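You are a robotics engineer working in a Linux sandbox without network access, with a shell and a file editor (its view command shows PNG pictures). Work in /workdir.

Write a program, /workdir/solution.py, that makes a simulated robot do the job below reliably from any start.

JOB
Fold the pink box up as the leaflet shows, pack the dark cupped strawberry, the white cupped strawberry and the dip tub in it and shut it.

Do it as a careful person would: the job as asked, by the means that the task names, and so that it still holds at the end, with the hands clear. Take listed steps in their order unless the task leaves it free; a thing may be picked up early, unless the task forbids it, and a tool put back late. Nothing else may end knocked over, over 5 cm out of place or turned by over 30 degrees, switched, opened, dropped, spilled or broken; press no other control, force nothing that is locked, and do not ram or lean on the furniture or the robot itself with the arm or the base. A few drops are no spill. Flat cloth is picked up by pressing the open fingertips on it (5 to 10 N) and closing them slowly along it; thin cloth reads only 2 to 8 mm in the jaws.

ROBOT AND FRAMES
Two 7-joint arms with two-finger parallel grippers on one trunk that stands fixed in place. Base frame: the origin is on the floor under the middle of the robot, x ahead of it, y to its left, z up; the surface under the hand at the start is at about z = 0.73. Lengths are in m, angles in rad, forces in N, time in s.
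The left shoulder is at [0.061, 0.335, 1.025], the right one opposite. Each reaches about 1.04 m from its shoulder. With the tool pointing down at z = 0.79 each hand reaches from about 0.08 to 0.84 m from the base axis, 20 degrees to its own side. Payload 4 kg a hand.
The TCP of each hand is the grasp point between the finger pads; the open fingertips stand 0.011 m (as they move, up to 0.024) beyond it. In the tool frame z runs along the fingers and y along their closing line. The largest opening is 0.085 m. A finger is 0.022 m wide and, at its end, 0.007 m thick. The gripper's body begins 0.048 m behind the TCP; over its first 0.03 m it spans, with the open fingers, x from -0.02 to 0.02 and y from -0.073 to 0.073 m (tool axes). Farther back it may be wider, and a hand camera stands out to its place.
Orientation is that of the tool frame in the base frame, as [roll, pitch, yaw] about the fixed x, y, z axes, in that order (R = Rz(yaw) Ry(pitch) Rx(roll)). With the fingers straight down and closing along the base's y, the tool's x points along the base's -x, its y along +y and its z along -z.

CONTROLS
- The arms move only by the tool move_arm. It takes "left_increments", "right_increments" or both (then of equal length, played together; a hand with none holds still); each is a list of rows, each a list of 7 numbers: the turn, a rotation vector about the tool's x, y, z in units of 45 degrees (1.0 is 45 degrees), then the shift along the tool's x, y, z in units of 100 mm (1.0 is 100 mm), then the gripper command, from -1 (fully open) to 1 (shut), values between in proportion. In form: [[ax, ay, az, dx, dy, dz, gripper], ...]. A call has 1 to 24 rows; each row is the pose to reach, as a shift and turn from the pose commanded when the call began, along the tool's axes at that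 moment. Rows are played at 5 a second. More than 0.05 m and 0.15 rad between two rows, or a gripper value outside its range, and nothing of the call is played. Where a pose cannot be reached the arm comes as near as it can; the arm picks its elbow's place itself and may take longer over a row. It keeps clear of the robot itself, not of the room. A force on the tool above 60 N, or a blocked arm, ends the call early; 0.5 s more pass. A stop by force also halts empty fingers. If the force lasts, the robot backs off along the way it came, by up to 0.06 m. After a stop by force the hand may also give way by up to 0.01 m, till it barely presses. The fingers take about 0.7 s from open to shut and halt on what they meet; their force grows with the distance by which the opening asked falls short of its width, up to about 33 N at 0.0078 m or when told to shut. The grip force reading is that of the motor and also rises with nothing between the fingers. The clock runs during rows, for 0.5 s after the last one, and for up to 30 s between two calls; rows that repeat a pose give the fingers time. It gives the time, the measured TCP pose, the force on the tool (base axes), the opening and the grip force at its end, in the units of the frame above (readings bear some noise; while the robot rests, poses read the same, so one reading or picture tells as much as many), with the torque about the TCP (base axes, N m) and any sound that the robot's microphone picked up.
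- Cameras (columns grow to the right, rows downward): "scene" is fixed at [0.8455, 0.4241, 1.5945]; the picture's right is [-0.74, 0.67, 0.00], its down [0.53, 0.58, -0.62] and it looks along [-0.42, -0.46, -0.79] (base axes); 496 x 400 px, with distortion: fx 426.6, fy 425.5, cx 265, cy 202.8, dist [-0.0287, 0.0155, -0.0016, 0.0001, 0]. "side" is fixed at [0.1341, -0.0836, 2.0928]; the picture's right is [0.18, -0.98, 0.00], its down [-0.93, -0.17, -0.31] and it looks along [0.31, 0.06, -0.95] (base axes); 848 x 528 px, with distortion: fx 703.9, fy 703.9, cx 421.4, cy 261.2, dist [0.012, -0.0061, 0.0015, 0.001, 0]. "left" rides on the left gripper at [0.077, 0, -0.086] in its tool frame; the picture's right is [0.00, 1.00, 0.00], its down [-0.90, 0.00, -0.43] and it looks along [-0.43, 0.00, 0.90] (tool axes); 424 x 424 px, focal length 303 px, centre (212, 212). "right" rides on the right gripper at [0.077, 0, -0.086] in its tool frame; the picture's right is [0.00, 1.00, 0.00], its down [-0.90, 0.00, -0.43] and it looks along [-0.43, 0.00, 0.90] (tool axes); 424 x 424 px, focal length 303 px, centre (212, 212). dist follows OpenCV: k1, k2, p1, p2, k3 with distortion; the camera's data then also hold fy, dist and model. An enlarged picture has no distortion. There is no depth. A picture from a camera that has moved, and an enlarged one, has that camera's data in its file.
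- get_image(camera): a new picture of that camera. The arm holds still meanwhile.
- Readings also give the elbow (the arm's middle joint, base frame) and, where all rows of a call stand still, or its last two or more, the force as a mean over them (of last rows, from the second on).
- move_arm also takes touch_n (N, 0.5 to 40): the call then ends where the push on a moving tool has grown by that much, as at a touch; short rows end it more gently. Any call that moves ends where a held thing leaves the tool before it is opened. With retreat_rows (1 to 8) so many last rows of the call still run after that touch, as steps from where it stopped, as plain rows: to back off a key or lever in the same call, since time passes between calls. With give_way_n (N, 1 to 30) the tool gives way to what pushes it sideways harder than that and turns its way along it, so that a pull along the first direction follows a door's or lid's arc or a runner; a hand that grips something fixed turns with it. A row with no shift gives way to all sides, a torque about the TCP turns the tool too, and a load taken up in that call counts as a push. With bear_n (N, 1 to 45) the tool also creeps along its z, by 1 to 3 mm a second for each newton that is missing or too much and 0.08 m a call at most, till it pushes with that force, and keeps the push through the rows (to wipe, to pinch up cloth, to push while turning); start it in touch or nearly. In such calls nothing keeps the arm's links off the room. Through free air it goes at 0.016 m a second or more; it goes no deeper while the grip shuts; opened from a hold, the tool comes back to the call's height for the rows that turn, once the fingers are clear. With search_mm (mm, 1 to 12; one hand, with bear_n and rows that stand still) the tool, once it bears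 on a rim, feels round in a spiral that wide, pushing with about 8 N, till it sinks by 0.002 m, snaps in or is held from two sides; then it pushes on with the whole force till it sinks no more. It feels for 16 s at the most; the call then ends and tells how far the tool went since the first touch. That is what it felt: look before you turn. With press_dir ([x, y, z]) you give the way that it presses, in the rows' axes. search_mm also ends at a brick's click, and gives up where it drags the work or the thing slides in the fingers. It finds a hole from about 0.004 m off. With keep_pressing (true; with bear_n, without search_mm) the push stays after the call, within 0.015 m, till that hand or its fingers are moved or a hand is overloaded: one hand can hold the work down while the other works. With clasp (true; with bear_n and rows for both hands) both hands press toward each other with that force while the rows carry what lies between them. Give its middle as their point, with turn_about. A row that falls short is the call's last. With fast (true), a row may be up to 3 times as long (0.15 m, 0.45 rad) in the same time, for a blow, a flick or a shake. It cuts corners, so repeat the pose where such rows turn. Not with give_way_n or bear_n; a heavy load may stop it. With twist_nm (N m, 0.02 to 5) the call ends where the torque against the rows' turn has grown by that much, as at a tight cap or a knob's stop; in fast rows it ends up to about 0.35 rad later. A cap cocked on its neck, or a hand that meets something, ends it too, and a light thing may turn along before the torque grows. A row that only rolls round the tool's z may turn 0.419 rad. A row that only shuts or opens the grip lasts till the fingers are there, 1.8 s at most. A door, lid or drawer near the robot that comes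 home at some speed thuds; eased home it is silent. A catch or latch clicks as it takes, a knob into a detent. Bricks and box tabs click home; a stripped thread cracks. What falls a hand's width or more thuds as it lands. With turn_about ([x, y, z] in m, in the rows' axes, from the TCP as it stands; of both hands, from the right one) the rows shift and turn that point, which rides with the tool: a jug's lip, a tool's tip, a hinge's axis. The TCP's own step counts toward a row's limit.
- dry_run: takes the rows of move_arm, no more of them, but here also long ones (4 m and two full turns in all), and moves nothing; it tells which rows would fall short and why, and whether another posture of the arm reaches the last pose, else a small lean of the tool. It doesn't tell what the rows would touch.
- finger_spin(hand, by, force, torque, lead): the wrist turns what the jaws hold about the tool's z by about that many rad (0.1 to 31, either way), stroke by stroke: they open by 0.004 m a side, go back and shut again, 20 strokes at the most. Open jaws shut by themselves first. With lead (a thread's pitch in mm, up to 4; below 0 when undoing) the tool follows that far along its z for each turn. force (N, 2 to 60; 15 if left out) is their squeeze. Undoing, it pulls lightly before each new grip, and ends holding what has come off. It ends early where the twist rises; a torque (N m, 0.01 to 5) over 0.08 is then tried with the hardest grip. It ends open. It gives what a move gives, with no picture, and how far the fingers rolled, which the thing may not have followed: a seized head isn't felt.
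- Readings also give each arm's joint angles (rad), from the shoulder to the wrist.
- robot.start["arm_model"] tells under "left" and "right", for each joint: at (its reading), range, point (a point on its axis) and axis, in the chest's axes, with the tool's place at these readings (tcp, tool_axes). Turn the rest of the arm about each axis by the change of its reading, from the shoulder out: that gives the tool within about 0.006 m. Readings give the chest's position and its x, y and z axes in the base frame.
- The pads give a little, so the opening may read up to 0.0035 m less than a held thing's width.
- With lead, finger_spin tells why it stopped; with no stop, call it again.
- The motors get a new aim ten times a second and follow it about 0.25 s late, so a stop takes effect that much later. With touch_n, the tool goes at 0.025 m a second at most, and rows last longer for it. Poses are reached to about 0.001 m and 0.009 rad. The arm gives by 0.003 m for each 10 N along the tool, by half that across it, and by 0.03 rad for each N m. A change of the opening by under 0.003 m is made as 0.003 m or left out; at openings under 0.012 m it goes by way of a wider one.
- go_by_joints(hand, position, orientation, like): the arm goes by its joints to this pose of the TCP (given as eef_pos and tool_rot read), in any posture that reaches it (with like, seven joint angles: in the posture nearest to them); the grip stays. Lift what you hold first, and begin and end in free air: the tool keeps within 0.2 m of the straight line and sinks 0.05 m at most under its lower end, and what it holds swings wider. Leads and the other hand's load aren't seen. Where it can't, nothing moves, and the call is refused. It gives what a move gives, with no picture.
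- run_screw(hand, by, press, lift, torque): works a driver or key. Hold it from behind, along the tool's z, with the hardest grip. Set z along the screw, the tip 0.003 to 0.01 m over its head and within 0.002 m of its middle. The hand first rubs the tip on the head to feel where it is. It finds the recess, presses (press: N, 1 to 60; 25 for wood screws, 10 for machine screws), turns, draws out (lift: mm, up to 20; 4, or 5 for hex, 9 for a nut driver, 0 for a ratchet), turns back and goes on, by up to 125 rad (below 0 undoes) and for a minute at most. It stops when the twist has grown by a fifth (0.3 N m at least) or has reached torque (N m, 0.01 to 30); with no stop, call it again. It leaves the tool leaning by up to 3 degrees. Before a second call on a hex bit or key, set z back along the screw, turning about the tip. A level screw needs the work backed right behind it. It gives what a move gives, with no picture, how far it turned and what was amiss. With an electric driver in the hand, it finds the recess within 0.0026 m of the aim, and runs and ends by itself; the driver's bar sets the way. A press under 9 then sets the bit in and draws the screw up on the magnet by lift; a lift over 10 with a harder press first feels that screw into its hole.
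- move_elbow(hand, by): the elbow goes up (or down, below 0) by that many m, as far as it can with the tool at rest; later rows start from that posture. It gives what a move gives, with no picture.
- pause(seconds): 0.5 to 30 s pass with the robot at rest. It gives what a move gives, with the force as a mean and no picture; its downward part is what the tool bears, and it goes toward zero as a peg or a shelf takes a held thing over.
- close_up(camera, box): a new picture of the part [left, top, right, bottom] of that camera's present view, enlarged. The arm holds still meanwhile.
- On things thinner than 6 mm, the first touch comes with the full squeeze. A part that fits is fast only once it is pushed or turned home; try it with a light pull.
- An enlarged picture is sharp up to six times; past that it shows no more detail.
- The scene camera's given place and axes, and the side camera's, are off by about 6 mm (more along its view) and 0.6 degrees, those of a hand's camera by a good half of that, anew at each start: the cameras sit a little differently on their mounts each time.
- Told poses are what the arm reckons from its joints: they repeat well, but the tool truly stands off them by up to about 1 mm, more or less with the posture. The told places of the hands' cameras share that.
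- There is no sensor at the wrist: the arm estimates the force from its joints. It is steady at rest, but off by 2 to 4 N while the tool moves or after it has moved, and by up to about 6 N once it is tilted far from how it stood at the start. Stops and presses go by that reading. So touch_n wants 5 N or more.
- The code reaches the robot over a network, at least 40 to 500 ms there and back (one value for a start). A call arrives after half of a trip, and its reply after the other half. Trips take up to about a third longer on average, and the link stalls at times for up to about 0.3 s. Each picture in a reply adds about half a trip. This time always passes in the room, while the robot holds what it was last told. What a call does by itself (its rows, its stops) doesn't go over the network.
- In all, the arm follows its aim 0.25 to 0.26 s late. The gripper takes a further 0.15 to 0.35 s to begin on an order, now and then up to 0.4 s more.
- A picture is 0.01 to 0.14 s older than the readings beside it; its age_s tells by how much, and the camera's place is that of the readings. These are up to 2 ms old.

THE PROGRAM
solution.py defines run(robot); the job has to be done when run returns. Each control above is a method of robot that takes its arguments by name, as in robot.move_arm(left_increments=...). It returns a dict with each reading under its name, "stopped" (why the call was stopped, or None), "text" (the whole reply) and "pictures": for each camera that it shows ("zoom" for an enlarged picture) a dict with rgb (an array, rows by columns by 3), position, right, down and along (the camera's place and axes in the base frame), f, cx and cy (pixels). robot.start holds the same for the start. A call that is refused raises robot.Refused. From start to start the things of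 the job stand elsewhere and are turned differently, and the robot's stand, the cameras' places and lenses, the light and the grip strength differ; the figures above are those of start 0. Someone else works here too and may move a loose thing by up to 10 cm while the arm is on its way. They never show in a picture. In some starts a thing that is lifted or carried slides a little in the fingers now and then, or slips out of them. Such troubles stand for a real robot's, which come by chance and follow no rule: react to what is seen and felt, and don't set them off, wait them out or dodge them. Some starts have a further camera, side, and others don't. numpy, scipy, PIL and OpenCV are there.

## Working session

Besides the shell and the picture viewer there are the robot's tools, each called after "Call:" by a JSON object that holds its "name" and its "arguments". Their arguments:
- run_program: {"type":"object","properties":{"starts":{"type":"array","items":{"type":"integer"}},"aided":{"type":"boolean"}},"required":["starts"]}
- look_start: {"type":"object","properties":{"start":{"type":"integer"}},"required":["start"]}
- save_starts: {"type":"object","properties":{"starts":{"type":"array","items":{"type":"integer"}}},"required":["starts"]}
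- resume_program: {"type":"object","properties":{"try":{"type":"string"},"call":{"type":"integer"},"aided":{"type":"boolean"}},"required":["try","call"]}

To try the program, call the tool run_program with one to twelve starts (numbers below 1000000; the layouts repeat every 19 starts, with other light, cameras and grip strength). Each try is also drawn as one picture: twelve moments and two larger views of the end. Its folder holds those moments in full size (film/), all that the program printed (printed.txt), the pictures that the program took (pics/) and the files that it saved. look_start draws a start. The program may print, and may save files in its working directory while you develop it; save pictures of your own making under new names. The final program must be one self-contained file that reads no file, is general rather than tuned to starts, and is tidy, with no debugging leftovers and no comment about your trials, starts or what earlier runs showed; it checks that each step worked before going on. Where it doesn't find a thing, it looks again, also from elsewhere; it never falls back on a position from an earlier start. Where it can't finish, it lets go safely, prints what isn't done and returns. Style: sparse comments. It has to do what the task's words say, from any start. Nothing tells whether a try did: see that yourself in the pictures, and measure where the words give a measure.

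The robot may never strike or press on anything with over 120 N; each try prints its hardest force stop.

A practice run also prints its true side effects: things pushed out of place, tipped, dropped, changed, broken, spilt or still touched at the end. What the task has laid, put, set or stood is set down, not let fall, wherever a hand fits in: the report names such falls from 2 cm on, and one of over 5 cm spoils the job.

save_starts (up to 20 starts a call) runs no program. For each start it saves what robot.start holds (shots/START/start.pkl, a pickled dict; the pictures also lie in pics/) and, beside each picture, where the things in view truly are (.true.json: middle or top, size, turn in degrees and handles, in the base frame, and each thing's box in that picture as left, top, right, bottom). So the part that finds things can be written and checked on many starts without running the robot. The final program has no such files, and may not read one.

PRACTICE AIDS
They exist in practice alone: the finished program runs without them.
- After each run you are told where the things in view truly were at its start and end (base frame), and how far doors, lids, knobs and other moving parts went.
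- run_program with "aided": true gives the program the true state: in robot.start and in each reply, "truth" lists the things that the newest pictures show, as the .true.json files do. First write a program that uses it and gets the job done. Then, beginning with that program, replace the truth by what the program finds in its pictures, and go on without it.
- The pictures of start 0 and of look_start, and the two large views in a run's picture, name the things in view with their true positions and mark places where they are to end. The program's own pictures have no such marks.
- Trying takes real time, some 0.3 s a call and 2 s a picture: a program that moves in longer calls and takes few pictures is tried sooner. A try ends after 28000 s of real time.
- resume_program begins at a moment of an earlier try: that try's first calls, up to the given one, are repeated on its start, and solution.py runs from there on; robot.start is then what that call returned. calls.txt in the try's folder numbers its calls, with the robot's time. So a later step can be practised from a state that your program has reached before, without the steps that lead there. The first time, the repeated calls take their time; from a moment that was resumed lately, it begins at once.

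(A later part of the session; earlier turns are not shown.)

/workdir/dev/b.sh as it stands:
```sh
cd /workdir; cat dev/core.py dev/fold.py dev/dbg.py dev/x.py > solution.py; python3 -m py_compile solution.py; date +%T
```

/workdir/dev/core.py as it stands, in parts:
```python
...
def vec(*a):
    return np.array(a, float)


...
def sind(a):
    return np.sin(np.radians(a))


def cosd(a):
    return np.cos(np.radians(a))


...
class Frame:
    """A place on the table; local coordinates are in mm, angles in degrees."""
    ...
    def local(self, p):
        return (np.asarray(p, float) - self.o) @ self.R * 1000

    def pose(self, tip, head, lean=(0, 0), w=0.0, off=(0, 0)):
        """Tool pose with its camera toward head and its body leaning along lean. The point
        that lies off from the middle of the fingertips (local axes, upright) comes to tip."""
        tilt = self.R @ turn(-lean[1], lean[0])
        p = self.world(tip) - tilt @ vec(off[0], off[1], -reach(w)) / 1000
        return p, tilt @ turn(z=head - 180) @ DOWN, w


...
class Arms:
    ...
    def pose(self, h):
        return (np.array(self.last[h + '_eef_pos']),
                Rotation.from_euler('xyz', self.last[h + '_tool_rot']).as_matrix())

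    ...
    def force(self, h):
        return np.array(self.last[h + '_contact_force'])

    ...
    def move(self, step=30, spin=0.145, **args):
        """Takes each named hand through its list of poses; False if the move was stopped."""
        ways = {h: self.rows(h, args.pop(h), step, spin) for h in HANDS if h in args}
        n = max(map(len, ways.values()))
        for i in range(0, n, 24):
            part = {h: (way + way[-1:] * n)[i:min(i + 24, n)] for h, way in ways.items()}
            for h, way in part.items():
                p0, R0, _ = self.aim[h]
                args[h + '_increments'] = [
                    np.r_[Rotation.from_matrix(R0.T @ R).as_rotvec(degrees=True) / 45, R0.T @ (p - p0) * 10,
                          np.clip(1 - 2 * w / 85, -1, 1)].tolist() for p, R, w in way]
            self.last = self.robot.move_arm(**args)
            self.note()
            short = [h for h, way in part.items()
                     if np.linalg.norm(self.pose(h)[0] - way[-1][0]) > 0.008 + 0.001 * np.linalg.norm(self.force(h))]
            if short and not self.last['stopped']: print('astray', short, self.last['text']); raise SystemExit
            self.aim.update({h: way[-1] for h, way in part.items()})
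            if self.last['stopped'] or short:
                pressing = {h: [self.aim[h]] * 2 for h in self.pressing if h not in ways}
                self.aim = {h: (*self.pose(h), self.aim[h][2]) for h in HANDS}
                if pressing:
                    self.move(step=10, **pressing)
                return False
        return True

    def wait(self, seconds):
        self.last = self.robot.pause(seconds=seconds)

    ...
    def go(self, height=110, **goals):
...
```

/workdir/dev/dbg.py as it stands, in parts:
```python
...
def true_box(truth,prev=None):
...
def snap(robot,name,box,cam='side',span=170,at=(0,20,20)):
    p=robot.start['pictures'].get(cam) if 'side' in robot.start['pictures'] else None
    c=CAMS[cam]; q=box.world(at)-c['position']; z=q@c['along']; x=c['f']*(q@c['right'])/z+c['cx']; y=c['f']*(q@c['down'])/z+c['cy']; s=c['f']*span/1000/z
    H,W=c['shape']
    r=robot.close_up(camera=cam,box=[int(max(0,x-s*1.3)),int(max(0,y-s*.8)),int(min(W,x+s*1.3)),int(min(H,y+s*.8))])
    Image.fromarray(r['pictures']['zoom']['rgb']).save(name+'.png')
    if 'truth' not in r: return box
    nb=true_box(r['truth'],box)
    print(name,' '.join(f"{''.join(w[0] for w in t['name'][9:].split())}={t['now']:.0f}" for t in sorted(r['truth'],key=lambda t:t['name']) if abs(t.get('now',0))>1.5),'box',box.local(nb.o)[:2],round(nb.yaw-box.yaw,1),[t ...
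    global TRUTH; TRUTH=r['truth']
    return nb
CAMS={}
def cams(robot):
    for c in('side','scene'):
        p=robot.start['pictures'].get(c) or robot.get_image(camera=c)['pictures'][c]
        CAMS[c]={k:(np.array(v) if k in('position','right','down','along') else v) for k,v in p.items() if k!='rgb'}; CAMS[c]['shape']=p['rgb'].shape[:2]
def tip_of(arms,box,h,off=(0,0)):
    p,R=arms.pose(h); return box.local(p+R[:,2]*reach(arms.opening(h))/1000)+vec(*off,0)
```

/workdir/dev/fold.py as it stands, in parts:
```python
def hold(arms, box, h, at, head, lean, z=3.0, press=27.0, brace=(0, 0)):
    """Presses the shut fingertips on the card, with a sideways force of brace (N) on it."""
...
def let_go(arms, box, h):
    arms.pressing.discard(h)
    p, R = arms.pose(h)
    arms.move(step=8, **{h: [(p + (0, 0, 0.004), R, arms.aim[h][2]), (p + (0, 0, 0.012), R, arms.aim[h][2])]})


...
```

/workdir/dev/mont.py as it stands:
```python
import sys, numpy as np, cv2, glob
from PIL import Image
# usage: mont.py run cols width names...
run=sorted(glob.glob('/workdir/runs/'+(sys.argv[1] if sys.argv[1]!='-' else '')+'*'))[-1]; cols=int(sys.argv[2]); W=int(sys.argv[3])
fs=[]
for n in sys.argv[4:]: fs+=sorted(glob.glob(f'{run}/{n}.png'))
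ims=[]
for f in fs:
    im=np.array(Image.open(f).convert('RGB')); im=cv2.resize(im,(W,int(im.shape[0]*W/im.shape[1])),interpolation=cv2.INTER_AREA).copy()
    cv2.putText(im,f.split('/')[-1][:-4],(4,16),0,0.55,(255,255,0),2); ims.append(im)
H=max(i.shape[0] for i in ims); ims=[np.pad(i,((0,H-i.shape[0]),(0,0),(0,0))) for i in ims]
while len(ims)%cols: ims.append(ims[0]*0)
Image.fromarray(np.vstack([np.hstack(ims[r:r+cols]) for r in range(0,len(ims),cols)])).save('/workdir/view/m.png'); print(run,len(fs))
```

Call:
{"name": "resume_program", "arguments": {"try": "036_start0", "call": 132, "aided": true}}

```text
start 0: the program ran to its end; ended at 322 s after 46 calls; force stops 0; side effects: none; picture: runs/038_start0/film.png
truly, at the start (base frame, m): pink box middle [0.491, 0.044, 0.731], turned 12.0 degrees; dark cupped strawberry middle [0.613, -0.218, 0.752], turned 55.0 degrees; pink box inside top [0.491, 0.045, 0.733], turned 12.0 degrees; white cupped strawberry middle [0.573, -0.275, 0.752], turned 55.0 degrees; dip tub middle [0.533, -0.333, 0.749], turned -35.0 degrees; pink box back wall middle [0.47, 0.143, 0.731], turned to -0.0 degrees (shut 90.0, open 0.0); pink box left back ear middle [0.357, 0.118, 0.731], turned to 0.0 degrees (shut 90.0, open 0.0); pink box left side middle [0.377, 0.02, 0.731], turned to -0.0 degrees (shut 90.0, open 0.0); pink box lid middle [0.45, 0.237, 0.731], turned to 0.0 degrees (shut 90.0, open 0.0); pink box right back ear middle [0.584, 0.166, 0.731], turned to 0.0 degrees (shut 90.0, open 0.0); pink box left lid wing middle [0.346, 0.218, 0.731], turned to 0.0 degrees (shut 90.0, open 0.0); pink box right side middle [0.605, 0.068, 0.731], turned to 0.0 degrees (shut 90.0, open 0.0); pink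 box front wall middle [0.512, -0.055, 0.731], turned to -0.0 degrees (shut 90.0, open 0.0); order tray middle [0.573, -0.276, 0.735], turned -35.0 degrees; pink box left front ear middle [0.399, -0.08, 0.731], turned to -0.0 degrees (shut 90.0, open 0.0); pink box right lid wing middle [0.553, 0.262, 0.731], turned to 0.0 degrees (shut 90.0, open 0.0)
truly, at the end (base frame, m): pink box middle [0.488, 0.043, 0.732], turned 11.0 degrees; dark cupped strawberry middle [0.613, -0.218, 0.752], turned 55.0 degrees; pink box inside top [0.488, 0.045, 0.733], turned 11.0 degrees; white cupped strawberry middle [0.573, -0.275, 0.752], turned 55.0 degrees; dip tub middle [0.533, -0.333, 0.749], turned -35.0 degrees; pink box lid flap middle [0.44, 0.303, 0.751], turned to 101.0 degrees (shut 90.0, open 0.0); pink box wall top middle [0.502, -0.029, 0.781], turned to 89.9 degrees (shut 90.0, open 0.0); pink box front wall middle [0.502, -0.033, 0.756], turned to 89.4 degrees (shut 90.0, open 0.0); pink box inner wall middle [0.501, -0.025, 0.756], turned to 89.3 degrees (shut 90.0, open 0.0); order tray middle [0.573, -0.276, 0.735], turned -35.0 degrees; pink box lid middle [0.452, 0.237, 0.731], turned to 0.1 degrees (shut 90.0, open 0.0); pink box right lid wing middle [0.536, 0.256, 0.75], turned to 93.7 degrees (shut 90.0, open 0.0); pink box left lid wing middle [0.368, 0.224, 0.75], turned to 95.1 degrees (shut 90.0, open 0.0); pink box right side middle [0.578, 0.06, 0.756], turned to 91.4 degrees (shut 90.0, open 0.0); pink box left side middle [0.398, 0.026, 0.756], turned to 89.7 degrees (shut 90.0, open 0.0); pink box back wall middle [0.47, 0.143, 0.732], turned to -0.1 degrees (shut 90.0, open 0.0)
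truly, parts that move: pink box back wall turns from 90 (shut) to 0 (open) degrees: -0 at the start, -0.2 to -0 on the way, -0.1 at the end; pink box left back ear turns from 90 (shut) to 0 (open) degrees: 0 at the start, 0 to 88.8 on the way, 88.7 at the end; pink box left side turns from 90 (shut) to 0 (open) degrees: -0 at the start, -0 to 89.7 on the way, 89.7 at the end; pink box lid turns from 90 (shut) to 0 (open) degrees: 0 at the start, 0 to 0.3 on the way, 0.1 at the end; pink box right back ear turns from 90 (shut) to 0 (open) degrees: 0 at the start, 0 to 90 on the way, 89.9 at the end; pink box left lid wing turns from 90 (shut) to 0 (open) degrees: 0 at the start, 0 to 162.3 on the way, 95.1 at the end; pink box right side turns from 90 (shut) to 0 (open) degrees: 0 at the start, 0 to 91.5 on the way, 91.4 at the end; pink box front wall turns from 90 (shut) to 0 (open) degrees: -0 at the start, -0 to 89.4 on the way, 89.4 at the end
c fw=89 iw=89 lbe=89 ls=90 rs=92 wt=90 box [-0.  -0.1] -0.0 [0]
trim right [-1.7 -0.7  1.2]
hold [-1.6 -2.1 46. ] [ 15.6 160.6   5.7]
h1 iw=89 lbe=89 ls=90 rbe=90 rs=92 wt=90 box [0.  0.1] -0.0 [0]
edge 40.2 [-7.1 -1.2  1.1] [-89.7 225.    1.2]
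lifted [-9.9 -0.1  2.5] [-75.  226.9  30.4]
lift247 iw=89 lbe=89 llw=48 ls=90 rbe=90 rs=91 wt=90 box [-0.2  0.9] -0.7 [0]
bent [-0.7 -1.7  3.2] [-33.6 224.4  13.4]
over258 iw=89 lbe=89 llw=162 ls=90 rbe=90 rs=91 wt=90 box [-0.2  0.9] -0.7 [0]
w1 iw=89 lbe=89 llw=95 ls=90 rbe=90 rs=91 wt=90 box [-0.2  0.9] -0.7 [0]
edge 40.0 [ 2.6 -1.2  0.5] [ 89.5 224.3   3.1]
lifted [ 0.6 -0.3 -0.2] [ 70.1 224.7  30.6]
lift269 iw=89 lbe=89 llw=95 ls=90 rbe=90 rlw=12 rs=91 wt=90 box [0. 0.] 0.0 [0]
bent [ 0.5 -0.7  3.8] [ 36.4 223.9  13.6]
over280 iw=89 lbe=89 llw=95 ls=90 rbe=90 rlw=160 rs=91 wt=90 box [0. 0.] 0.0 [0]
w2 iw=89 lbe=89 llw=95 ls=90 rbe=90 rlw=94 rs=91 wt=90 box [0. 0.] 0.0 [0]
hold [-0.9  0.8 44.6] [-24.9 191.    6. ]
h2 iw=89 lbe=89 llw=95 ls=90 rbe=90 rlw=94 rs=91 wt=90 box [-0.2  0. ] -0.1 [0]
edge 39.4 [-0.4  6.5  2.4] [ 41.2 270.9   3.1]
lifted [-0.7 10.5  3.5] [ 41.5 257.7  31.3]
lift301 iw=89 lbe=89 llw=95 ls=90 lf=45 rbe=90 rlw=94 rs=91 wt=90 box [-0.4 -0.6] -0.1 [0]
bent [ 0.1 -1.7  3.8] [ 41.4 216.5   8.1]
over312 iw=89 lbe=89 llw=95 ls=90 lf=172 rbe=90 rlw=94 rs=91 wt=90 box [-0.4 -0.6] -0.1 [0]
fl iw=89 lbe=89 llw=95 ls=90 lf=101 rbe=90 rlw=94 rs=91 wt=90 box [-0.4 -0.5] -0.1 [0]
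trim right [ 1.6  0.7 -1.6]
z fw=89 iw=89 llw=95 ls=90 lf=101 rlw=94 rs=91 wt=90 box [ 0.  -0.3] 0.1 [0]
```

```bash
cd /workdir
tail -2 runs/038_start0/calls.txt
cat >> dev/fold.py <<'E'


def raise_lid(arms, box, h):
    out, length = vec(0, 1), 194.0

    def pad(v, z, w=75.0):
        return box.pose((0, v, z), 360, out * 4.5, w, out * w / 2)

    arms.go(**{h: pad(76.5 + length + 8, 60)})
    arms.move(step=10, **{h: [pad(76.5 + length + 8, 6), pad(76.5 + length + 4, -0.5)]})
    way = [pad(76.5 + length - 5, -0.5)] * 2
    for a in np.r_[1:6, 6:93:3]:
        r = length - np.interp(a, (20, 60), (5, 2))
        way.append(pad(76.5 + r * cosd(a), r * sind(a) - np.interp(a, (20, 70), (0.5, 16))))
    for i in range(0, len(way), 12):
        arms.move(step=12, **{h: way[i:i + 12]})
        snap(arms.robot, 'lid%02d' % i, box, 'scene', 200, (0, 100, 60)); print(box.R.T @ arms.force(h))
    arms.move(step=12, **{h: [pad(78 - 127 * sind(a), 50.8 + 127 * cosd(a)) for a in range(8, 33, 4)]})
    arms.wait(3)
    snap(arms.robot, 'lid50', box, 'scene', 200, (0, 100, 60)); print(box.R.T @ arms.force(h))
    way = [pad(78 - 127 * sind(a), 50.8 + 127 * cosd(a)) for a in range(24, -1, -8)]
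    way += [pad(78 + 185 * cosd(a), 180 * sind(a)) for a in range(80, 59, -10)]
    arms.move(step=20, **{h: way + [pad(200, 200)]})


def shut_lid(arms, box, h, other):
    def at(v, z):
        return box.pose((0, v, z), 90, off=(0, -11))

    def show(n):
        snap(arms.robot, n, box, 'scene', 150, (0, 20, 60)); print(box.R.T @ arms.force(h), tip_of(arms, box, h))

    arms.go(220, **{h: at(262, 95)})
    way = [at(78 + 194 * cosd(a), max(95, 194 * sind(a) - 22)) for a in range(30, 91, 5)]
    arms.move(step=16, **{h: way})
    show('s0')
    arc = lambda a0, a1: [at(77 - 122 * sind(a), 52.3 + 122 * cosd(a)) for a in range(a0, a1 + 1, 5)]
    arms.move(step=12, **{h: arc(5, 45)})
    show('s1')
    let_go(arms, box, other)
    arms.go(**{other: box.pose((0, -220, 150), 270)})
    show('s2')
    for a in (65, 75, 85, 90):
        arms.move(step=8, **{h: arc(a - (15 if a == 65 else 5), a)})
        show('s%d' % a)
    arms.move(step=3, **{h: [at(-45, 47)] * 3})
    show('s91')
    arms.move(step=6, **{h: [at(-45, 60), at(-45, 120)]})
    show('s92')
    arms.wait(10)
    show('s93')
E
cat > dev/x.py <<'E'

def run(robot):
    cams(robot)
    arms=Arms(robot); box=snap(robot,'c',Frame(0.488,0.043,11.4),'scene')
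    def S(n): return snap(robot,n,box,'scene',170,(0,100,40))
    hold(arms,box,'right',(0,-25),270,(0,-22)); box=S('h1')
    raise_lid(arms,box,'left'); box=S('up')
    let_go(arms,box,'right')
    hold(arms,box,'right',(0,-68),270,(0,-25),z=52,press=14); box=S('h2')
    shut_lid(arms,box,'left','right')
E
sh dev/b.sh
```

```text
177 322.1 s pause
178 322.1 s close_up
01:19:34
```

Call:
{"name": "resume_program", "arguments": {"try": "038_start0", "call": 178, "aided": true}}

```text
start 0: the program ran to its end; ended at 353 s after 19 calls; force stops 0; side effects: berry box is still touched; picture: runs/039_start0/film.png
truly, at the start (base frame, m): pink box middle [0.491, 0.044, 0.731], turned 12.0 degrees; dark cupped strawberry middle [0.613, -0.218, 0.752], turned 55.0 degrees; pink box inside top [0.491, 0.045, 0.733], turned 12.0 degrees; white cupped strawberry middle [0.573, -0.275, 0.752], turned 55.0 degrees; dip tub middle [0.533, -0.333, 0.749], turned -35.0 degrees; pink box back wall middle [0.47, 0.143, 0.731], turned to -0.0 degrees (shut 90.0, open 0.0); pink box left back ear middle [0.357, 0.118, 0.731], turned to 0.0 degrees (shut 90.0, open 0.0); pink box left side middle [0.377, 0.02, 0.731], turned to -0.0 degrees (shut 90.0, open 0.0); pink box lid middle [0.45, 0.237, 0.731], turned to 0.0 degrees (shut 90.0, open 0.0); pink box right back ear middle [0.584, 0.166, 0.731], turned to 0.0 degrees (shut 90.0, open 0.0); pink box left lid wing middle [0.346, 0.218, 0.731], turned to 0.0 degrees (shut 90.0, open 0.0); pink box right side middle [0.605, 0.068, 0.731], turned to 0.0 degrees (shut 90.0, open 0.0); pink box front wall middle [0.512, -0.055, 0.731], turned to -0.0 degrees (shut 90.0, open 0.0); order tray middle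 [0.573, -0.276, 0.735], turned -35.0 degrees; pink box left front ear middle [0.399, -0.08, 0.731], turned to -0.0 degrees (shut 90.0, open 0.0); pink box right lid wing middle [0.553, 0.262, 0.731], turned to 0.0 degrees (shut 90.0, open 0.0)
truly, at the end (base frame, m): pink box middle [0.489, 0.043, 0.731], turned 11.0 degrees; dark cupped strawberry middle [0.613, -0.218, 0.752], turned 55.0 degrees; pink box inside top [0.488, 0.045, 0.733], turned 11.0 degrees; white cupped strawberry middle [0.573, -0.275, 0.752], turned 55.0 degrees; dip tub middle [0.533, -0.333, 0.749], turned -35.0 degrees; pink box inner wall middle [0.501, -0.025, 0.756], turned to 89.3 degrees (shut 90.0, open 0.0); pink box front wall middle [0.503, -0.032, 0.756], turned to 89.4 degrees (shut 90.0, open 0.0); pink box wall top middle [0.502, -0.029, 0.781], turned to 89.9 degrees (shut 90.0, open 0.0); pink box left side middle [0.398, 0.026, 0.756], turned to 89.6 degrees (shut 90.0, open 0.0); pink box right side middle [0.578, 0.06, 0.756], turned to 91.4 degrees (shut 90.0, open 0.0); pink box left back ear middle [0.412, 0.104, 0.756], turned to 88.7 degrees (shut 90.0, open 0.0); pink box right back ear middle [0.537, 0.127, 0.755], turned to 89.9 degrees (shut 90.0, open 0.0); pink box back wall middle [0.47, 0.143, 0.731], turned to 0.1 degrees (shut 90.0, open 0.0); pink box lid flap middle [0.44, 0.3, 0.769], turned to 100.5 degrees (shut 90.0, open 0.0); pink box left lid wing middle [0.368, 0.221, 0.759], turned to 95.1 degrees (shut 90.0, open 0.0); pink box right lid wing middle [0.536, 0.253, 0.759], turned to 93.6 degrees (shut 90.0, open 0.0)
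truly, parts that move: pink box back wall turns from 90 (shut) to 0 (open) degrees: -0 at the start, -0.2 to 0.1 on the way, 0.1 at the end; pink box left back ear turns from 90 (shut) to 0 (open) degrees: 0 at the start, 0 to 88.8 on the way, 88.7 at the end; pink box left side turns from 90 (shut) to 0 (open) degrees: -0 at the start, -0 to 89.7 on the way, 89.6 at the end; pink box lid turns from 90 (shut) to 0 (open) degrees: 0 at the start, -0.1 to 10.3 on the way, 7.1 at the end; pink box right back ear turns from 90 (shut) to 0 (open) degrees: 0 at the start, 0 to 90 on the way, 89.9 at the end; pink box left lid wing turns from 90 (shut) to 0 (open) degrees: 0 at the start, 0 to 162.3 on the way, 95.1 at the end; pink box right side turns from 90 (shut) to 0 (open) degrees: 0 at the start, 0 to 91.5 on the way, 91.4 at the end; pink box front wall turns from 90 (shut) to 0 (open) degrees: -0 at the start, -0 to 89.4 on the way, 89.4 at the end
c fw=89 iw=89 llw=95 ls=90 lf=101 rlw=94 rs=91 wt=90 box [ 0. -0.] -0.8 [0]
hold [-3.2 -0.2 40.5] [ -0.9 -24.5   6. ]
h1 fw=89 iw=89 lbe=89 ls=90 lf=101 rbe=90 rlw=94 rs=91 wt=90 box [0. 0.] 0.0 [0]
lid00 fw=89 iw=89 lbe=89 llw=95 ls=90 l=10 lf=101 rbe=90 rlw=94 rs=91 wt=90 box [-0.1  0.1] 0.1 [0]
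[ 0.4  3.9 -1.4]
lid12 fw=89 iw=89 lbe=89 llw=95 ls=90 l=7 rbe=90 rlw=94 rs=91 wt=90 box [ 0.2 -0.1] 0.2 [0]
[-0.9 -0.  -2. ]
lid24 fw=89 iw=89 lbe=89 llw=95 ls=90 l=7 rbe=90 rlw=94 rs=91 wt=90 box [ 0.2 -0.1] 0.2 [0]
[-0.6 -0.3 -0.6]
lid50 fw=89 iw=89 lbe=89 llw=95 ls=90 l=7 rbe=90 rlw=94 rs=91 wt=90 box [ 0.4 -0.1] 0.3 [0]
[-0.7  3.6  4.3]
astray ['left'] time: 353.4
left_eef_pos: [0.4559, 0.2133, 0.9518]
left_tool_rot: [3.061, 0.0, 0.185]
left_contact_force: [0.3, 0.8, -1.9]
left_wrist_torque: [0.04, -0.01, -0.12]
left_opening: 0.0749
left_gripper_force: 0.1
left_joint angles: [-0.45, 0.513, -0.995, 1.77, 0.415, 1.061, -0.857]
left_elbow: [0.238, 0.4249, 1.3941]
right_eef_pos: [0.4934, 0.0095, 0.7579]
right_tool_rot: [-3.114, 0.394, -1.37]
right_contact_force: [-2.9, -0.9, 41.2]
right_wrist_torque: [-0.13, -0.13, 0.03]
right_opening: 0.0
right_gripper_force: 23.4
right_joint angles: [0.524, 0.859, 0.11, 1.669, -0.817, 0.651, -1.161]
right_elbow: [0.339, -0.1751, 1.299]
left joints allow a turn about the tool's z of: [4.712, -2.618]
chest position: [-0.0007, 0.0001, 1.0248]
chest axes: [[1.0, 0.0, 0.0007], [0.0, 1.0, 0.0], [-0.0007, 0.0, 1.0]]
```

```bash
cd /workdir && grep -h ">>" runs/*/printed.txt | cut -c1-220 | sed 's/>> [0-9.]* //' | sort | uniq -c | sort -rn | head -20; python3 dev/mont.py - 2 500 h1 lid00 lid12 lid24
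```

```text
     13    stops so far: 2, the hardest at 90 N
      2    stopped in row 2 (right hand): the force on the tool changed by as much as was asked; the commanded pose now lies on the row's line, as far along as the tool got
      1    stops so far: 2, the hardest at 71 N
      1    stops so far: 1, the hardest at 90 N
      1    stops so far: 1, the hardest at 63 N
      1    stopped in row 6 (right hand): the held thing left the tool; the commanded pose is now the measured one
      1    stopped in row 5 (right hand): the force on the tool passed its limit at 71 N (the readings are from after the stop); the commanded pose is now the measured one
      1    stopped in row 5 (left hand): the force on the tool passed its limit at 90 N (the readings are from after the stop); the commanded pose is now the measured one
      1    stopped in row 5 (left hand): the force on the tool passed its limit at 71 N (the readings are from after the stop); the commanded pose is now the measured one
      1    stopped in row 5 (left hand): the force on the tool passed its limit at 60 N (the readings are from after the stop); the commanded pose is now the measured one
      1    stopped in row 4 (left hand): the held thing left the tool; the commanded pose is now the measured one
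      1    stopped in row 2 (right hand): the force on the tool passed its limit at 63 N (the readings are from after the stop); the commanded pose is now the measured one
      1    heard: click, click
/workdir/runs/039_start0 4
```

View /workdir/view/m.png

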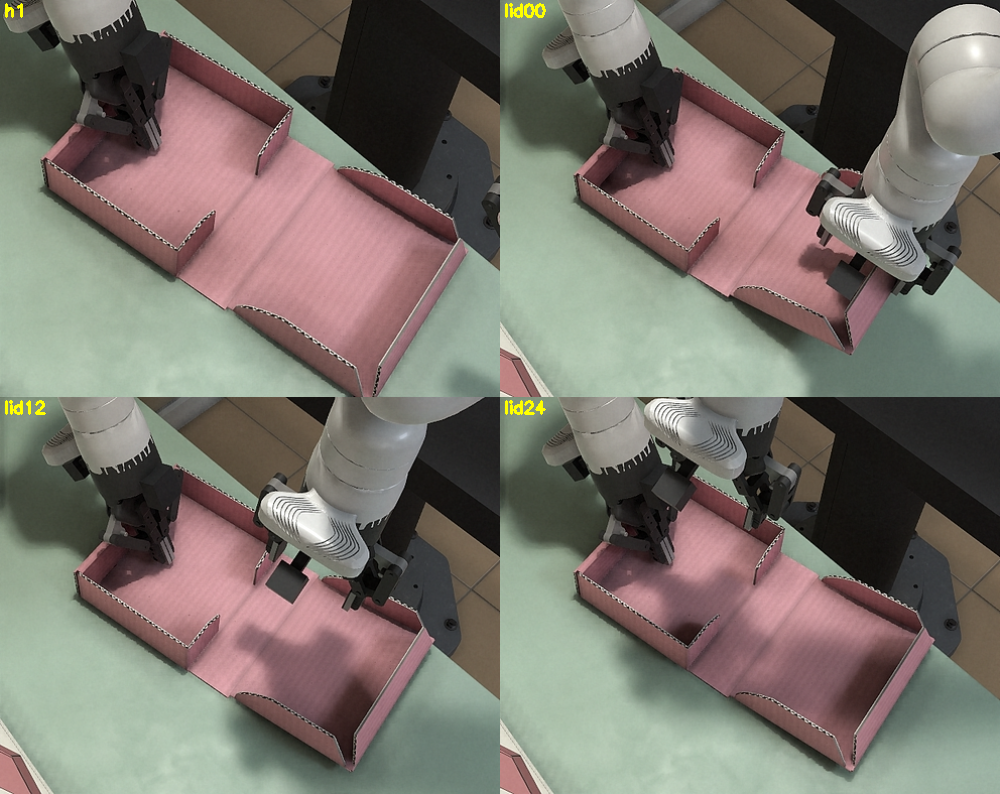

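```bash
cd /workdir && python3 - <<'E'
s=open('dev/core.py').read()
s=s.replace("> 0.008 + 0.001 * np.linalg.norm(self.force(h))]","> 0.015 + 0.001 * np.linalg.norm(self.force(h))]")
open('dev/core.py','w').write(s)
E
grep -il "short" runs/*/printed.txt; grep -h -i "short" runs/*/printed.txt | head -5
cat > dev/x.py <<'E'

def run(robot):
    cams(robot)
    arms=Arms(robot); box=snap(robot,'c',Frame(0.488,0.043,10.7),'scene'); h='left'
    def S(n): 
        b=snap(robot,n,box,'scene',190,(0,120,50)); print(box.R.T @ arms.force(h), box.R.T@arms.last[h+'_wrist_torque'], tip_of(arms, box, h)); return b
    hold(arms,box,'right',(0,-35),270,(0,-25)); box=S('h1')
    def grip(a,w,d=12):
        t=a+11
        c=vec(76.5+192.5*cosd(a),1.5+192.5*sind(a))+d*vec(-sind(t),cosd(t))
        return box.pose((0,*c),360,(0,-t),w)
    arms.go(left=grip(0,40,50))
    arms.move(step=10,left=[grip(0,40)]*2)
    arms.move(step=4,left=[grip(0,0)]*3); S('g00')
    for a in (4,8,12,18,26,36):
        arms.move(step=8,left=[grip((a+A)/2,0) for A in ([a-4] if a<=12 else [a-6])]+[grip(a,0)]); S('g%02d'%a)
    arms.wait(3)
    arms.move(step=8,left=[grip(a,0) for a in (30,24,18)]); S('g40')
    arms.move(left=[grip(18,30)]); S('g41')
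    arms.move(step=15,left=[grip(18,30,60)]); S('g42')
E
sh dev/b.sh
```

```text
01:24:03
```

Call:
{"name": "resume_program", "arguments": {"try": "038_start0", "call": 178, "aided": true}}

```text
start 0: the program ran to its end; ended at 353 s after 30 calls; force stops 0; side effects: berry box is still touched; berry box inner is still touched; picture: runs/040_start0/film.png
truly, at the start (base frame, m): pink box middle [0.491, 0.044, 0.731], turned 12.0 degrees; dark cupped strawberry middle [0.613, -0.218, 0.752], turned 55.0 degrees; pink box inside top [0.491, 0.045, 0.733], turned 12.0 degrees; white cupped strawberry middle [0.573, -0.275, 0.752], turned 55.0 degrees; dip tub middle [0.533, -0.333, 0.749], turned -35.0 degrees; pink box back wall middle [0.47, 0.143, 0.731], turned to -0.0 degrees (shut 90.0, open 0.0); pink box left back ear middle [0.357, 0.118, 0.731], turned to 0.0 degrees (shut 90.0, open 0.0); pink box left side middle [0.377, 0.02, 0.731], turned to -0.0 degrees (shut 90.0, open 0.0); pink box lid middle [0.45, 0.237, 0.731], turned to 0.0 degrees (shut 90.0, open 0.0); pink box right back ear middle [0.584, 0.166, 0.731], turned to 0.0 degrees (shut 90.0, open 0.0); pink box left lid wing middle [0.346, 0.218, 0.731], turned to 0.0 degrees (shut 90.0, open 0.0); pink box right side middle [0.605, 0.068, 0.731], turned to 0.0 degrees (shut 90.0, open 0.0); pink box front wall middle [0.512, -0.055, 0.731], turned to -0.0 degrees (shut 90.0, open 0.0); order tray middle [0.573, -0.276, 0.735], turned -35.0 degrees; pink box left front ear middle [0.399, -0.08, 0.731], turned to -0.0 degrees (shut 90.0, open 0.0); pink box right lid wing middle [0.553, 0.262, 0.731], turned to 0.0 degrees (shut 90.0, open 0.0)
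truly, at the end (base frame, m): pink box middle [0.489, 0.043, 0.731], turned 11.0 degrees; dark cupped strawberry middle [0.613, -0.218, 0.752], turned 55.0 degrees; pink box inside top [0.488, 0.045, 0.733], turned 11.0 degrees; white cupped strawberry middle [0.573, -0.275, 0.752], turned 55.0 degrees; dip tub middle [0.533, -0.333, 0.749], turned -35.0 degrees; pink box inner wall middle [0.501, -0.025, 0.756], turned to 89.2 degrees (shut 90.0, open 0.0); pink box front wall middle [0.503, -0.032, 0.756], turned to 89.4 degrees (shut 90.0, open 0.0); pink box wall top middle [0.502, -0.029, 0.781], turned to 89.9 degrees (shut 90.0, open 0.0); pink box lid flap middle [0.44, 0.301, 0.773], turned to 99.7 degrees (shut 90.0, open 0.0); pink box left side middle [0.398, 0.026, 0.756], turned to 89.6 degrees (shut 90.0, open 0.0); pink box right side middle [0.578, 0.06, 0.756], turned to 91.4 degrees (shut 90.0, open 0.0); pink box lid middle [0.452, 0.236, 0.746], turned to -1.1 degrees (shut 90.0, open 0.0); pink box left lid wing middle [0.368, 0.222, 0.765], turned to 95.1 degrees (shut 90.0, open 0.0); pink box right lid wing middle [0.536, 0.253, 0.765], turned to 93.6 degrees (shut 90.0, open 0.0); pink box left back ear middle [0.412, 0.104, 0.756], turned to 88.7 degrees (shut 90.0, open 0.0); pink box right back ear middle [0.537, 0.127, 0.755], turned to 89.9 degrees (shut 90.0, open 0.0)
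truly, parts that move: pink box back wall turns from 90 (shut) to 0 (open) degrees: -0 at the start, -0.1 to -0 on the way, 0 at the end; pink box left back ear turns from 90 (shut) to 0 (open) degrees: 0 at the start, 0 to 88.7 on the way, 88.7 at the end; pink box left side turns from 90 (shut) to 0 (open) degrees: -0 at the start, -0 to 89.7 on the way, 89.6 at the end; pink box lid turns from 90 (shut) to 0 (open) degrees: 0 at the start, -1.1 to 10.5 on the way, -1.1 at the end; pink box right back ear turns from 90 (shut) to 0 (open) degrees: 0 at the start, 0 to 89.9 on the way, 89.9 at the end; pink box left lid wing turns from 90 (shut) to 0 (open) degrees: 0 at the start, 0 to 95.1 on the way, 95.1 at the end; pink box right side turns from 90 (shut) to 0 (open) degrees: 0 at the start, 0 to 91.4 on the way, 91.4 at the end; pink box front wall turns from 90 (shut) to 0 (open) degrees: -0 at the start, -0 to 89.4 on the way, 89.4 at the end
c fw=89 iw=89 llw=95 ls=90 lf=101 rlw=94 rs=91 wt=90 box [ 0. -0.] -0.1 [0]
hold [-1.5  1.3 40.7] [ -0.5 -34.6   6.3]
h1 fw=89 iw=89 lbe=89 ls=90 lf=101 rbe=90 rlw=94 rs=91 wt=90 box [0. 0.] 0.0 [0]
[-0.2 -0.7 -0.4] [ 0.3 -0.1 -0.1] [  0.5 329.9 151. ]
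g00 fw=89 iw=89 lbe=89 llw=95 ls=90 lf=101 rbe=90 rlw=94 rs=91 wt=90 box [0. 0.] -0.0 [0]
[ 0.5 -0.4  1.6] [0.1 0.5 0.2] [ -0.7 266.4  13.4]
g04 fw=89 iw=89 lbe=89 llw=95 ls=90 l=2 lf=100 rbe=90 rlw=94 rs=91 wt=90 box [-0.1  0.1] 0.1 [0]
[ 0.9 -1.1 -2. ] [0.2 0.5 0. ] [ -0.9 265.1  26.2]
g08 fw=89 iw=89 lbe=89 llw=95 ls=90 l=4 lf=100 rbe=90 rlw=94 rs=91 wt=90 box [-0.1  0.1] 0.1 [0]
[ 0.5 -1.9 -2.7] [ 0.2 -0.  -0.1] [ -1.2 263.   39.9]
g12 fw=89 iw=89 lbe=89 llw=95 ls=90 l=6 lf=99 rbe=90 rlw=94 rs=91 wt=90 box [-0.1  0.1] 0.1 [0]
[-0.5 -1.7 -2.6] [0.2 0.1 0.1] [ -0.9 259.9  52.1]
g18 fw=89 iw=89 lbe=89 llw=95 ls=90 l=8 lf=98 rbe=90 rlw=94 rs=91 wt=90 box [0.1 0. ] 0.3 [0]
[-0.  -1.7 -3.7] [ 0.1 -0.1 -0.1] [ -0.8 253.   71. ]
g26 fw=89 iw=89 lbe=89 llw=95 ls=90 l=10 lf=98 rbe=90 rlw=94 rs=91 wt=90 box [0.1 0. ] 0.3 [0]
[-1.1 -3.3 -5.3] [ 0.3 -0.2 -0.2] [ -1.1 241.9  94.6]
g36 fw=89 iw=89 lbe=89 llw=95 ls=90 l=10 lf=98 rbe=90 rlw=94 rs=91 wt=90 box [0.1 0. ] 0.3 [0]
[ 0.9 -1.9 -5.3] [ 0.2 -0.1  0.1] [ -0.8 223.1 122.2]
g40 fw=89 iw=89 lbe=89 llw=95 ls=90 l=3 lf=100 rbe=90 rlw=94 rs=91 wt=90 box [ 0.4 -0. ] 0.3 [0]
[-0.5 -3.1  0. ] [ 0.1 -0.3  0.2] [ -0.9 253.6  71.3]
g41 fw=89 iw=89 lbe=89 llw=95 ls=90 lf=100 rbe=90 rlw=94 rs=91 wt=90 box [ 0.6 -0.1] 0.2 [0]
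[-0.1 -1.6 -0.1] [ 0.3 -0.1  0.1] [ -0.4 253.9  71.6]
g42 fw=89 iw=89 lbe=89 llw=95 ls=90 lf=100 rbe=90 rlw=94 rs=91 wt=90 box [ 0.6 -0.1] 0.2 [0]
[ 0.1  0.9 -1.2] [0.  0.  0.1] [ -0.  230.7 112.8]
```

```bash
cd /workdir
python3 - <<'E'
s=open('dev/fold.py').read()
a=s.index('def raise_lid')
s=s[:a]+'''def behind_lid(box, wall, lid, lean):
    """Pose of the shut fingers behind the lid's far end, for these angles of its two creases."""
    slope = wall + lid
    end = vec(76.5 + 49.3 * cosd(wall) + 143.2 * cosd(slope), 1.5 + 49.3 * sind(wall) + 143.2 * sind(slope))
    m = min(lean, 90 - slope)
    tip = end + 1.5 * vec(sind(slope), -cosd(slope)) - 22 * vec(sind(m), cosd(m))
    tip[1] = max(tip[1], 4 + 22 * sind(lean))
    return box.pose((0, *tip), 90, (0, lean), off=(0, -11 + 22 * np.clip((slope - 135) / 90, 0, 0.5)))


def raise_lid(arms, box, h):
    def grip(a, w, depth=12):
        lean = a + 11
        at = vec(76.5 + 192.5 * cosd(a), 1.5 + 192.5 * sind(a)) + depth * vec(-sind(lean), cosd(lean))
        return box.pose((0, *at), 360, (0, -lean), w)

    def show(n):
        snap(arms.robot, n, box, 'scene', 200, (0, 100, 60)); print(box.R.T @ arms.force(h), tip_of(arms, box, h))

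    arms.go(**{h: grip(0, 40, 50)})
    arms.move(step=10, **{h: [grip(0, 40)] * 2})
    arms.move(step=4, **{h: [grip(0, 0)] * 3})
    arms.move(step=12, **{h: [grip(a, 0) for a in range(3, 43, 3)]})
    arms.wait(2)
    arms.move(step=12, **{h: [grip(a, 0) for a in range(38, 21, -4)]})
    arms.move(**{h: [grip(22, 30)]})
    arms.move(step=15, **{h: [grip(22, 30, 60)]})
    show('l0')
    arms.go(150, **{h: box.pose((0, 285, 20), 90, (0, 35), off=(0, -11))})
    show('l1')
    arms.move(step=14, **{h: [behind_lid(box, a, 8, np.interp(a, (10, 50, 90), (35, 20, 10))) for a in range(2, 91, 4)]})
    show('l2')
    arms.move(step=12, **{h: [behind_lid(box, 90, a, 10) for a in range(12, 37, 4)]})
    arms.wait(4)
    show('l3')
    way = [behind_lid(box, 90 - a, 36 - a / 2, 10) for a in range(8, 49, 8)]
    arms.move(step=20, **{h: way + [box.pose((0, 250, 200), 90, (0, 10))] * 2})
    show('l4')


def shut_lid(arms, box, h, other):
    def show(n):
        snap(arms.robot, n, box, 'scene', 150, (0, 20, 60)); print(box.R.T @ arms.force(h), tip_of(arms, box, h))

    arms.go(220, **{h: behind_lid(box, 30, 8, 20)})
    arms.move(step=16, **{h: [behind_lid(box, a, a / 4, np.interp(a, (50, 90), (20, 10))) for a in range(35, 91, 5)]})
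    show('s0')
    arms.move(step=12, **{h: [behind_lid(box, 90, a, 10) for a in range(25, 46, 5)]})
    show('s1')
    let_go(arms, box, other)
    arms.go(**{other: box.pose((0, -220, 150), 270)})
    show('s2')
    for a in (65, 75, 85, 90):
        arms.move(step=8, **{h: [behind_lid(box, 90, b, np.interp(b, (45, 80), (10, 0))) for b in range(a - (15 if a == 65 else 5), a + 1, 5)]})
        show('s%d' % a)
    arms.move(step=3, **{h: [box.pose((0, -45, 46), 90)] * 3})
    show('s91')
    arms.move(step=6, **{h: [box.pose((0, -45, 60), 90), box.pose((0, -45, 150), 90)]})
    show('s92')
    arms.wait(10)
    show('s93')
'''
open('dev/fold.py','w').write(s)
s=open('dev/dbg.py').read()
s=s.replace("    nb=true_box(r['truth'],box)\n","""    nb=true_box(r['truth'],box)
    th={t['name']:t for t in r['truth']}
    if 'pink box lid' in th and 'pink box back wall' not in th:
        q=nb.local(th['pink box lid']['pivot']); r['truth'].append({'name':'pink box back wall','now':np.degrees(np.arctan2(q[2]-1.5,q[1]-76.5))})
""")
open('dev/dbg.py','w').write(s)
E
cat > dev/x.py <<'E'

def run(robot):
    cams(robot)
    arms=Arms(robot); box=snap(robot,'c',Frame(0.488,0.043,10.7),'scene')
    def S(n): return snap(robot,n,box,'scene',170,(0,100,40))
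    hold(arms,box,'right',(0,-35),270,(0,-25))
    raise_lid(arms,box,'left')
    let_go(arms,box,'right')
    hold(arms,box,'right',(0,-68),270,(0,-25),z=52,press=14); S('h2')
    shut_lid(arms,box,'left','right')
E
sh dev/b.sh
```

```text
01:26:55
```

Call:
{"name": "resume_program", "arguments": {"try": "038_start0", "call": 178, "aided": true}}

```text
start 0: the program ran to its end; ended at 416 s after 53 calls; force stops 0; side effects: berry box flap is still touched; berry box lid is still touched; picture: runs/041_start0/film.png
truly, at the start (base frame, m): pink box middle [0.491, 0.044, 0.731], turned 12.0 degrees; dark cupped strawberry middle [0.613, -0.218, 0.752], turned 55.0 degrees; pink box inside top [0.491, 0.045, 0.733], turned 12.0 degrees; white cupped strawberry middle [0.573, -0.275, 0.752], turned 55.0 degrees; dip tub middle [0.533, -0.333, 0.749], turned -35.0 degrees; pink box back wall middle [0.47, 0.143, 0.731], turned to -0.0 degrees (shut 90.0, open 0.0); pink box left back ear middle [0.357, 0.118, 0.731], turned to 0.0 degrees (shut 90.0, open 0.0); pink box left side middle [0.377, 0.02, 0.731], turned to -0.0 degrees (shut 90.0, open 0.0); pink box lid middle [0.45, 0.237, 0.731], turned to 0.0 degrees (shut 90.0, open 0.0); pink box right back ear middle [0.584, 0.166, 0.731], turned to 0.0 degrees (shut 90.0, open 0.0); pink box left lid wing middle [0.346, 0.218, 0.731], turned to 0.0 degrees (shut 90.0, open 0.0); pink box right side middle [0.605, 0.068, 0.731], turned to 0.0 degrees (shut 90.0, open 0.0); pink box front wall middle [0.512, -0.055, 0.731], turned to -0.0 degrees (shut 90.0, open 0.0); order tray middle [0.573, -0.276, 0.735], turned -35.0 degrees; pink box left front ear middle [0.399, -0.08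, 0.731], turned to -0.0 degrees (shut 90.0, open 0.0); pink box right lid wing middle [0.553, 0.262, 0.731], turned to 0.0 degrees (shut 90.0, open 0.0)
truly, at the end (base frame, m): pink box middle [0.513, -0.099, 0.773], turned 11.0 degrees; dark cupped strawberry middle [0.619, -0.244, 0.752], turned 50.0 degrees; pink box inside top [0.512, -0.099, 0.775], turned 11.0 degrees; white cupped strawberry middle [0.574, -0.298, 0.752], turned 50.0 degrees; dip tub middle [0.53, -0.352, 0.749], turned -40.0 degrees; pink box lid middle [0.498, -0.022, 0.933], turned to 17.6 degrees (shut 90.0, open 0.0); pink box back wall middle [0.499, -0.029, 0.838], turned to 39.6 degrees (shut 90.0, open 0.0); pink box lid flap middle [0.5, -0.031, 0.986], turned to 150.8 degrees (shut 90.0, open 0.0); pink box right lid wing middle [0.586, -0.024, 0.936], turned to 93.6 degrees (shut 90.0, open 0.0); pink box left lid wing middle [0.417, -0.056, 0.936], turned to 95.0 degrees (shut 90.0, open 0.0); pink box right back ear middle [0.566, -0.04, 0.833], turned to 89.5 degrees (shut 90.0, open 0.0); pink box left back ear middle [0.44, -0.063, 0.833], turned to 88.6 degrees (shut 90.0, open 0.0); pink box wall top middle [0.529, -0.186, 0.774], turned to 89.9 degrees (shut 90.0, open 0.0); pink box inner wall middle [0.526, -0.17, 0.756], turned to 89.3 degrees (shut 90.0, open 0.0); pink box front wall middle [0.527, -0.176, 0.752], turned to 89.4 degrees (shut 90.0, open 0.0); pink box right side middle [0.604, -0.096, 0.793], turned to 91.3 degrees (shut 90.0, open 0.0)
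truly, parts that move: pink box back wall turns from 90 (shut) to 0 (open) degrees: -0 at the start, -0.1 to 90.5 on the way, 39.6 at the end; pink box left back ear turns from 90 (shut) to 0 (open) degrees: 0 at the start, 0 to 90 on the way, 88.6 at the end; pink box left side turns from 90 (shut) to 0 (open) degrees: -0 at the start, -0 to 89.7 on the way, 89.6 at the end; pink box lid turns from 90 (shut) to 0 (open) degrees: 0 at the start, -1.1 to 54.8 on the way, 17.6 at the end; pink box right back ear turns from 90 (shut) to 0 (open) degrees: 0 at the start, 0 to 90 on the way, 89.5 at the end; pink box left lid wing turns from 90 (shut) to 0 (open) degrees: 0 at the start, 0 to 95.1 on the way, 95 at the end; pink box right side turns from 90 (shut) to 0 (open) degrees: 0 at the start, 0 to 91.4 on the way, 91.3 at the end; pink box front wall turns from 90 (shut) to 0 (open) degrees: -0 at the start, -0 to 89.4 on the way, 89.4 at the end
c fw=89 iw=89 llw=95 ls=90 lf=101 rlw=94 rs=91 wt=90 box [ 0. -0.] -0.1 [0]
hold [-2.5 -0.1 41.7] [ -0.6 -34.    6.4]
l0 bw=10 fw=89 iw=89 lbe=89 llw=95 ls=90 lf=99 rbe=90 rlw=94 rs=91 wt=90 box [-0.1  0.1] 0.1 [0]
[-0.6 -1.  -1.7] [ -0.9 223.1 122.7]
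l1 bw=10 fw=89 iw=89 lbe=89 llw=95 ls=90 lf=99 rbe=90 rlw=94 rs=91 wt=90 box [0.1 0. ] 0.3 [0]
[-0.7  0.4  0.1] [ -0.1 294.3  12.9]
l2 bw=89 fw=89 iw=89 lbe=90 llw=95 ls=90 l=9 lf=99 rlw=94 rs=91 wt=90 box [0.6 0.1] 0.2 [0]
[0.3 0.7 0.9] [ -1.1  72.4 169. ]
l3 bw=90 fw=89 iw=89 lbe=90 llw=95 ls=90 l=35 lf=99 rlw=94 rs=91 wt=90 box [0.8 0.1] 0.2 [0]
[1.2 0.8 0.1] [ -0.6  18.  148.1]
l4 bw=46 fw=89 iw=89 lbe=89 llw=95 ls=90 l=16 lf=99 rbe=90 rs=91 wt=90 box [0.8 0.1] 0.2 [0]
[-0.2 -0.9 -1.6] [ -0.4 251.2 199.4]
hold [-0.4  0.9 21.5] [ -0.8 -67.7  55.1]
h2 bw=45 fw=89 iw=89 lbe=89 ls=90 l=16 lf=99 rbe=90 rlw=94 rs=91 wt=90 box [-0.1 -0.2] 0.1 [0]
s0 bw=88 fw=89 iw=89 lbe=89 llw=95 ls=90 l=25 lf=99 rlw=94 rs=91 wt=90 box [-0.  0.] 0.1 [0]
[0.8 0.9 0.1] [ -0.8  42.1 160.5]
s1 bw=90 fw=89 iw=89 lbe=90 llw=95 ls=90 l=44 lf=99 rlw=94 rs=91 wt=90 box [-0.  0.] 0.1 [0]
[0.6 1.1 1.3] [  0.1   2.5 135.4]
s2 bw=90 iw=89 lbe=90 llw=95 ls=90 l=34 lf=99 rbe=90 rlw=94 rs=91 wt=90 box [  0.5 -28.4] -0.2 [0]
[0.5 0.6 0.4] [  0.    2.8 135.3]
s65 bw=64 fw=89 iw=89 lbe=89 llw=95 l=24 lf=99 rbe=90 rlw=94 rs=91 wt=90 box [  -0.5 -143.3] 0.8 [0]
[-0.1  0.8 -2.5] [ -0.6 -27.1 103.4]
s75 bw=67 fw=89 iw=89 lbe=89 llw=95 l=26 lf=99 rbe=90 rlw=94 rs=91 wt=90 box [  -0.2 -143.4] 0.8 [0]
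[0.  0.1 0.1] [ -0.7 -35.8  84.1]
s85 bw=66 fw=89 iw=89 lbe=89 llw=95 l=30 lf=153 rbe=90 rlw=94 rs=91 wt=90 box [  -1.4 -150.6] 0.3 [0]
[0.4 1.2 5.9] [  0.3 -43.   65.9]
s90 bw=52 fw=89 iw=89 lbe=89 llw=95 l=43 lf=155 rbe=90 rlw=94 rs=91 wt=90 box [  -0.4 -161.7] 0.3 [0]
[0.7 1.6 9.3] [  1.7 -44.6  59.8]
s91 bw=40 fw=89 iw=89 lbe=89 llw=95 l=55 lf=155 rbe=90 rlw=94 rs=91 wt=90 box [   0.1 -170.2] 0.3 [0]
[0.1 2.6 6.6] [  1.  -45.   50.7]
s92 bw=40 fw=89 iw=89 lbe=89 llw=95 l=18 lf=151 rbe=90 rlw=94 rs=91 wt=90 box [  -1.6 -144.9] 0.1 [33]
[-0.5 -0.9 -2. ] [ -0.6 -44.5 150.5]
s93 bw=40 fw=89 iw=89 lbe=89 llw=95 l=18 lf=151 rbe=90 rlw=94 rs=91 wt=90 box [  -2.  -144.4] -0.3 [33]
[-0.2 -1.3 -2. ] [ -0.6 -44.4 150.7]
```

```bash
cd /workdir
grep -n "" runs/041_start0/calls.txt | sed -n '198,212p'
python3 - <<'E'
s=open('dev/fold.py').read()
s=s.replace("def behind_lid(box, wall, lid, lean):","def behind_lid(box, wall, lid, lean, overlap=22):")
s=s.replace("- 22 * vec(sind(m), cosd(m))","- overlap * vec(sind(m), cosd(m))")
s=s.replace("off=(0, -11 + 22 * np.clip((slope - 135) / 90, 0, 0.5)))","off=(0, -11 if slope < 180 - lean else 11))")
a=s.index('def shut_lid')
s=s[:a]+'''def shut_lid(arms, box, h, other):
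    def show(n):
        snap(arms.robot, n, box, 'scene', 150, (0, 20, 60)); print(box.R.T @ arms.force(h), tip_of(arms, box, h))

    def at(wall, lid, deep=0.0):
        slope, lean = wall + lid, 20
        end = vec(76.5 + 49.3 * cosd(wall) + 143.2 * cosd(slope), 1.5 + 49.3 * sind(wall) + 143.2 * sind(slope))
        m = min(lean, 90 - slope)
        tip = end + (1.5 - deep) * vec(sind(slope), -cosd(slope)) - 32 * vec(sind(m), cosd(m))
        tip += 22 * max(0, sind(slope + lean - 180)) * vec(sind(slope), -cosd(slope))
        return box.pose((0, *tip), 90, (0, lean), off=(0, -11))

    arms.go(220, **{h: at(30, 8)})
    arms.move(step=16, **{h: [at(a, a / 4) for a in range(35, 91, 5)]})
    show('s0')
    arms.move(step=12, **{h: [at(90, a) for a in range(25, 46, 5)]})
    show('s1')
    for a in (65, 75, 85, 90):
        arms.move(step=8, **{h: [at(90, b) for b in range(a - (15 if a == 65 else 5), a + 1, 5)]})
        show('s%d' % a)
    arms.move(step=3, **{h: [at(90, 90, 6)] * 3})
    show('s91')
    arms.wait(5)
    arms.move(step=4, **{h: [at(90, 90, -6), at(90, 90, -12)]})
    show('s92')
    arms.move(step=8, **{h: [at(90, 90, -100)]})
    show('s93')
    arms.wait(10)
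    show('s94')
'''
open('dev/fold.py','w').write(s)
E
cat > dev/x.py <<'E'

def run(robot):
    cams(robot)
    arms=Arms(robot); box=snap(robot,'c',Frame(0.488,0.043,10.9),'scene')
    def S(n): return snap(robot,n,box,'scene',170,(0,100,40))
    p,R=arms.pose('right'); arms.aim['right']=(p+(-0.001,-0.005,-0.022),R,0)
    let_go(arms,box,'right')
    hold(arms,box,'right',(0,-83),270,(0,-30),z=46,press=12); S('h2')
    shut_lid(arms,box,'left','right')
E
sh dev/b.sh
```

```text
198:198 360.6 s move_arm
199:199 360.7 s close_up
200:200 363.6 s move_arm
201:201 368.2 s pause
202:202 368.2 s close_up
203:203 372.6 s move_arm
204:204 372.6 s close_up
205:205 374.4 s move_arm
206:206 375.9 s move_arm
207:207 377.5 s move_arm
208:208 378.5 s move_arm
209:209 378.6 s close_up
210:210 380.5 s move_arm
211:211 385.9 s move_arm
212:212 385.9 s close_up
01:30:43
```

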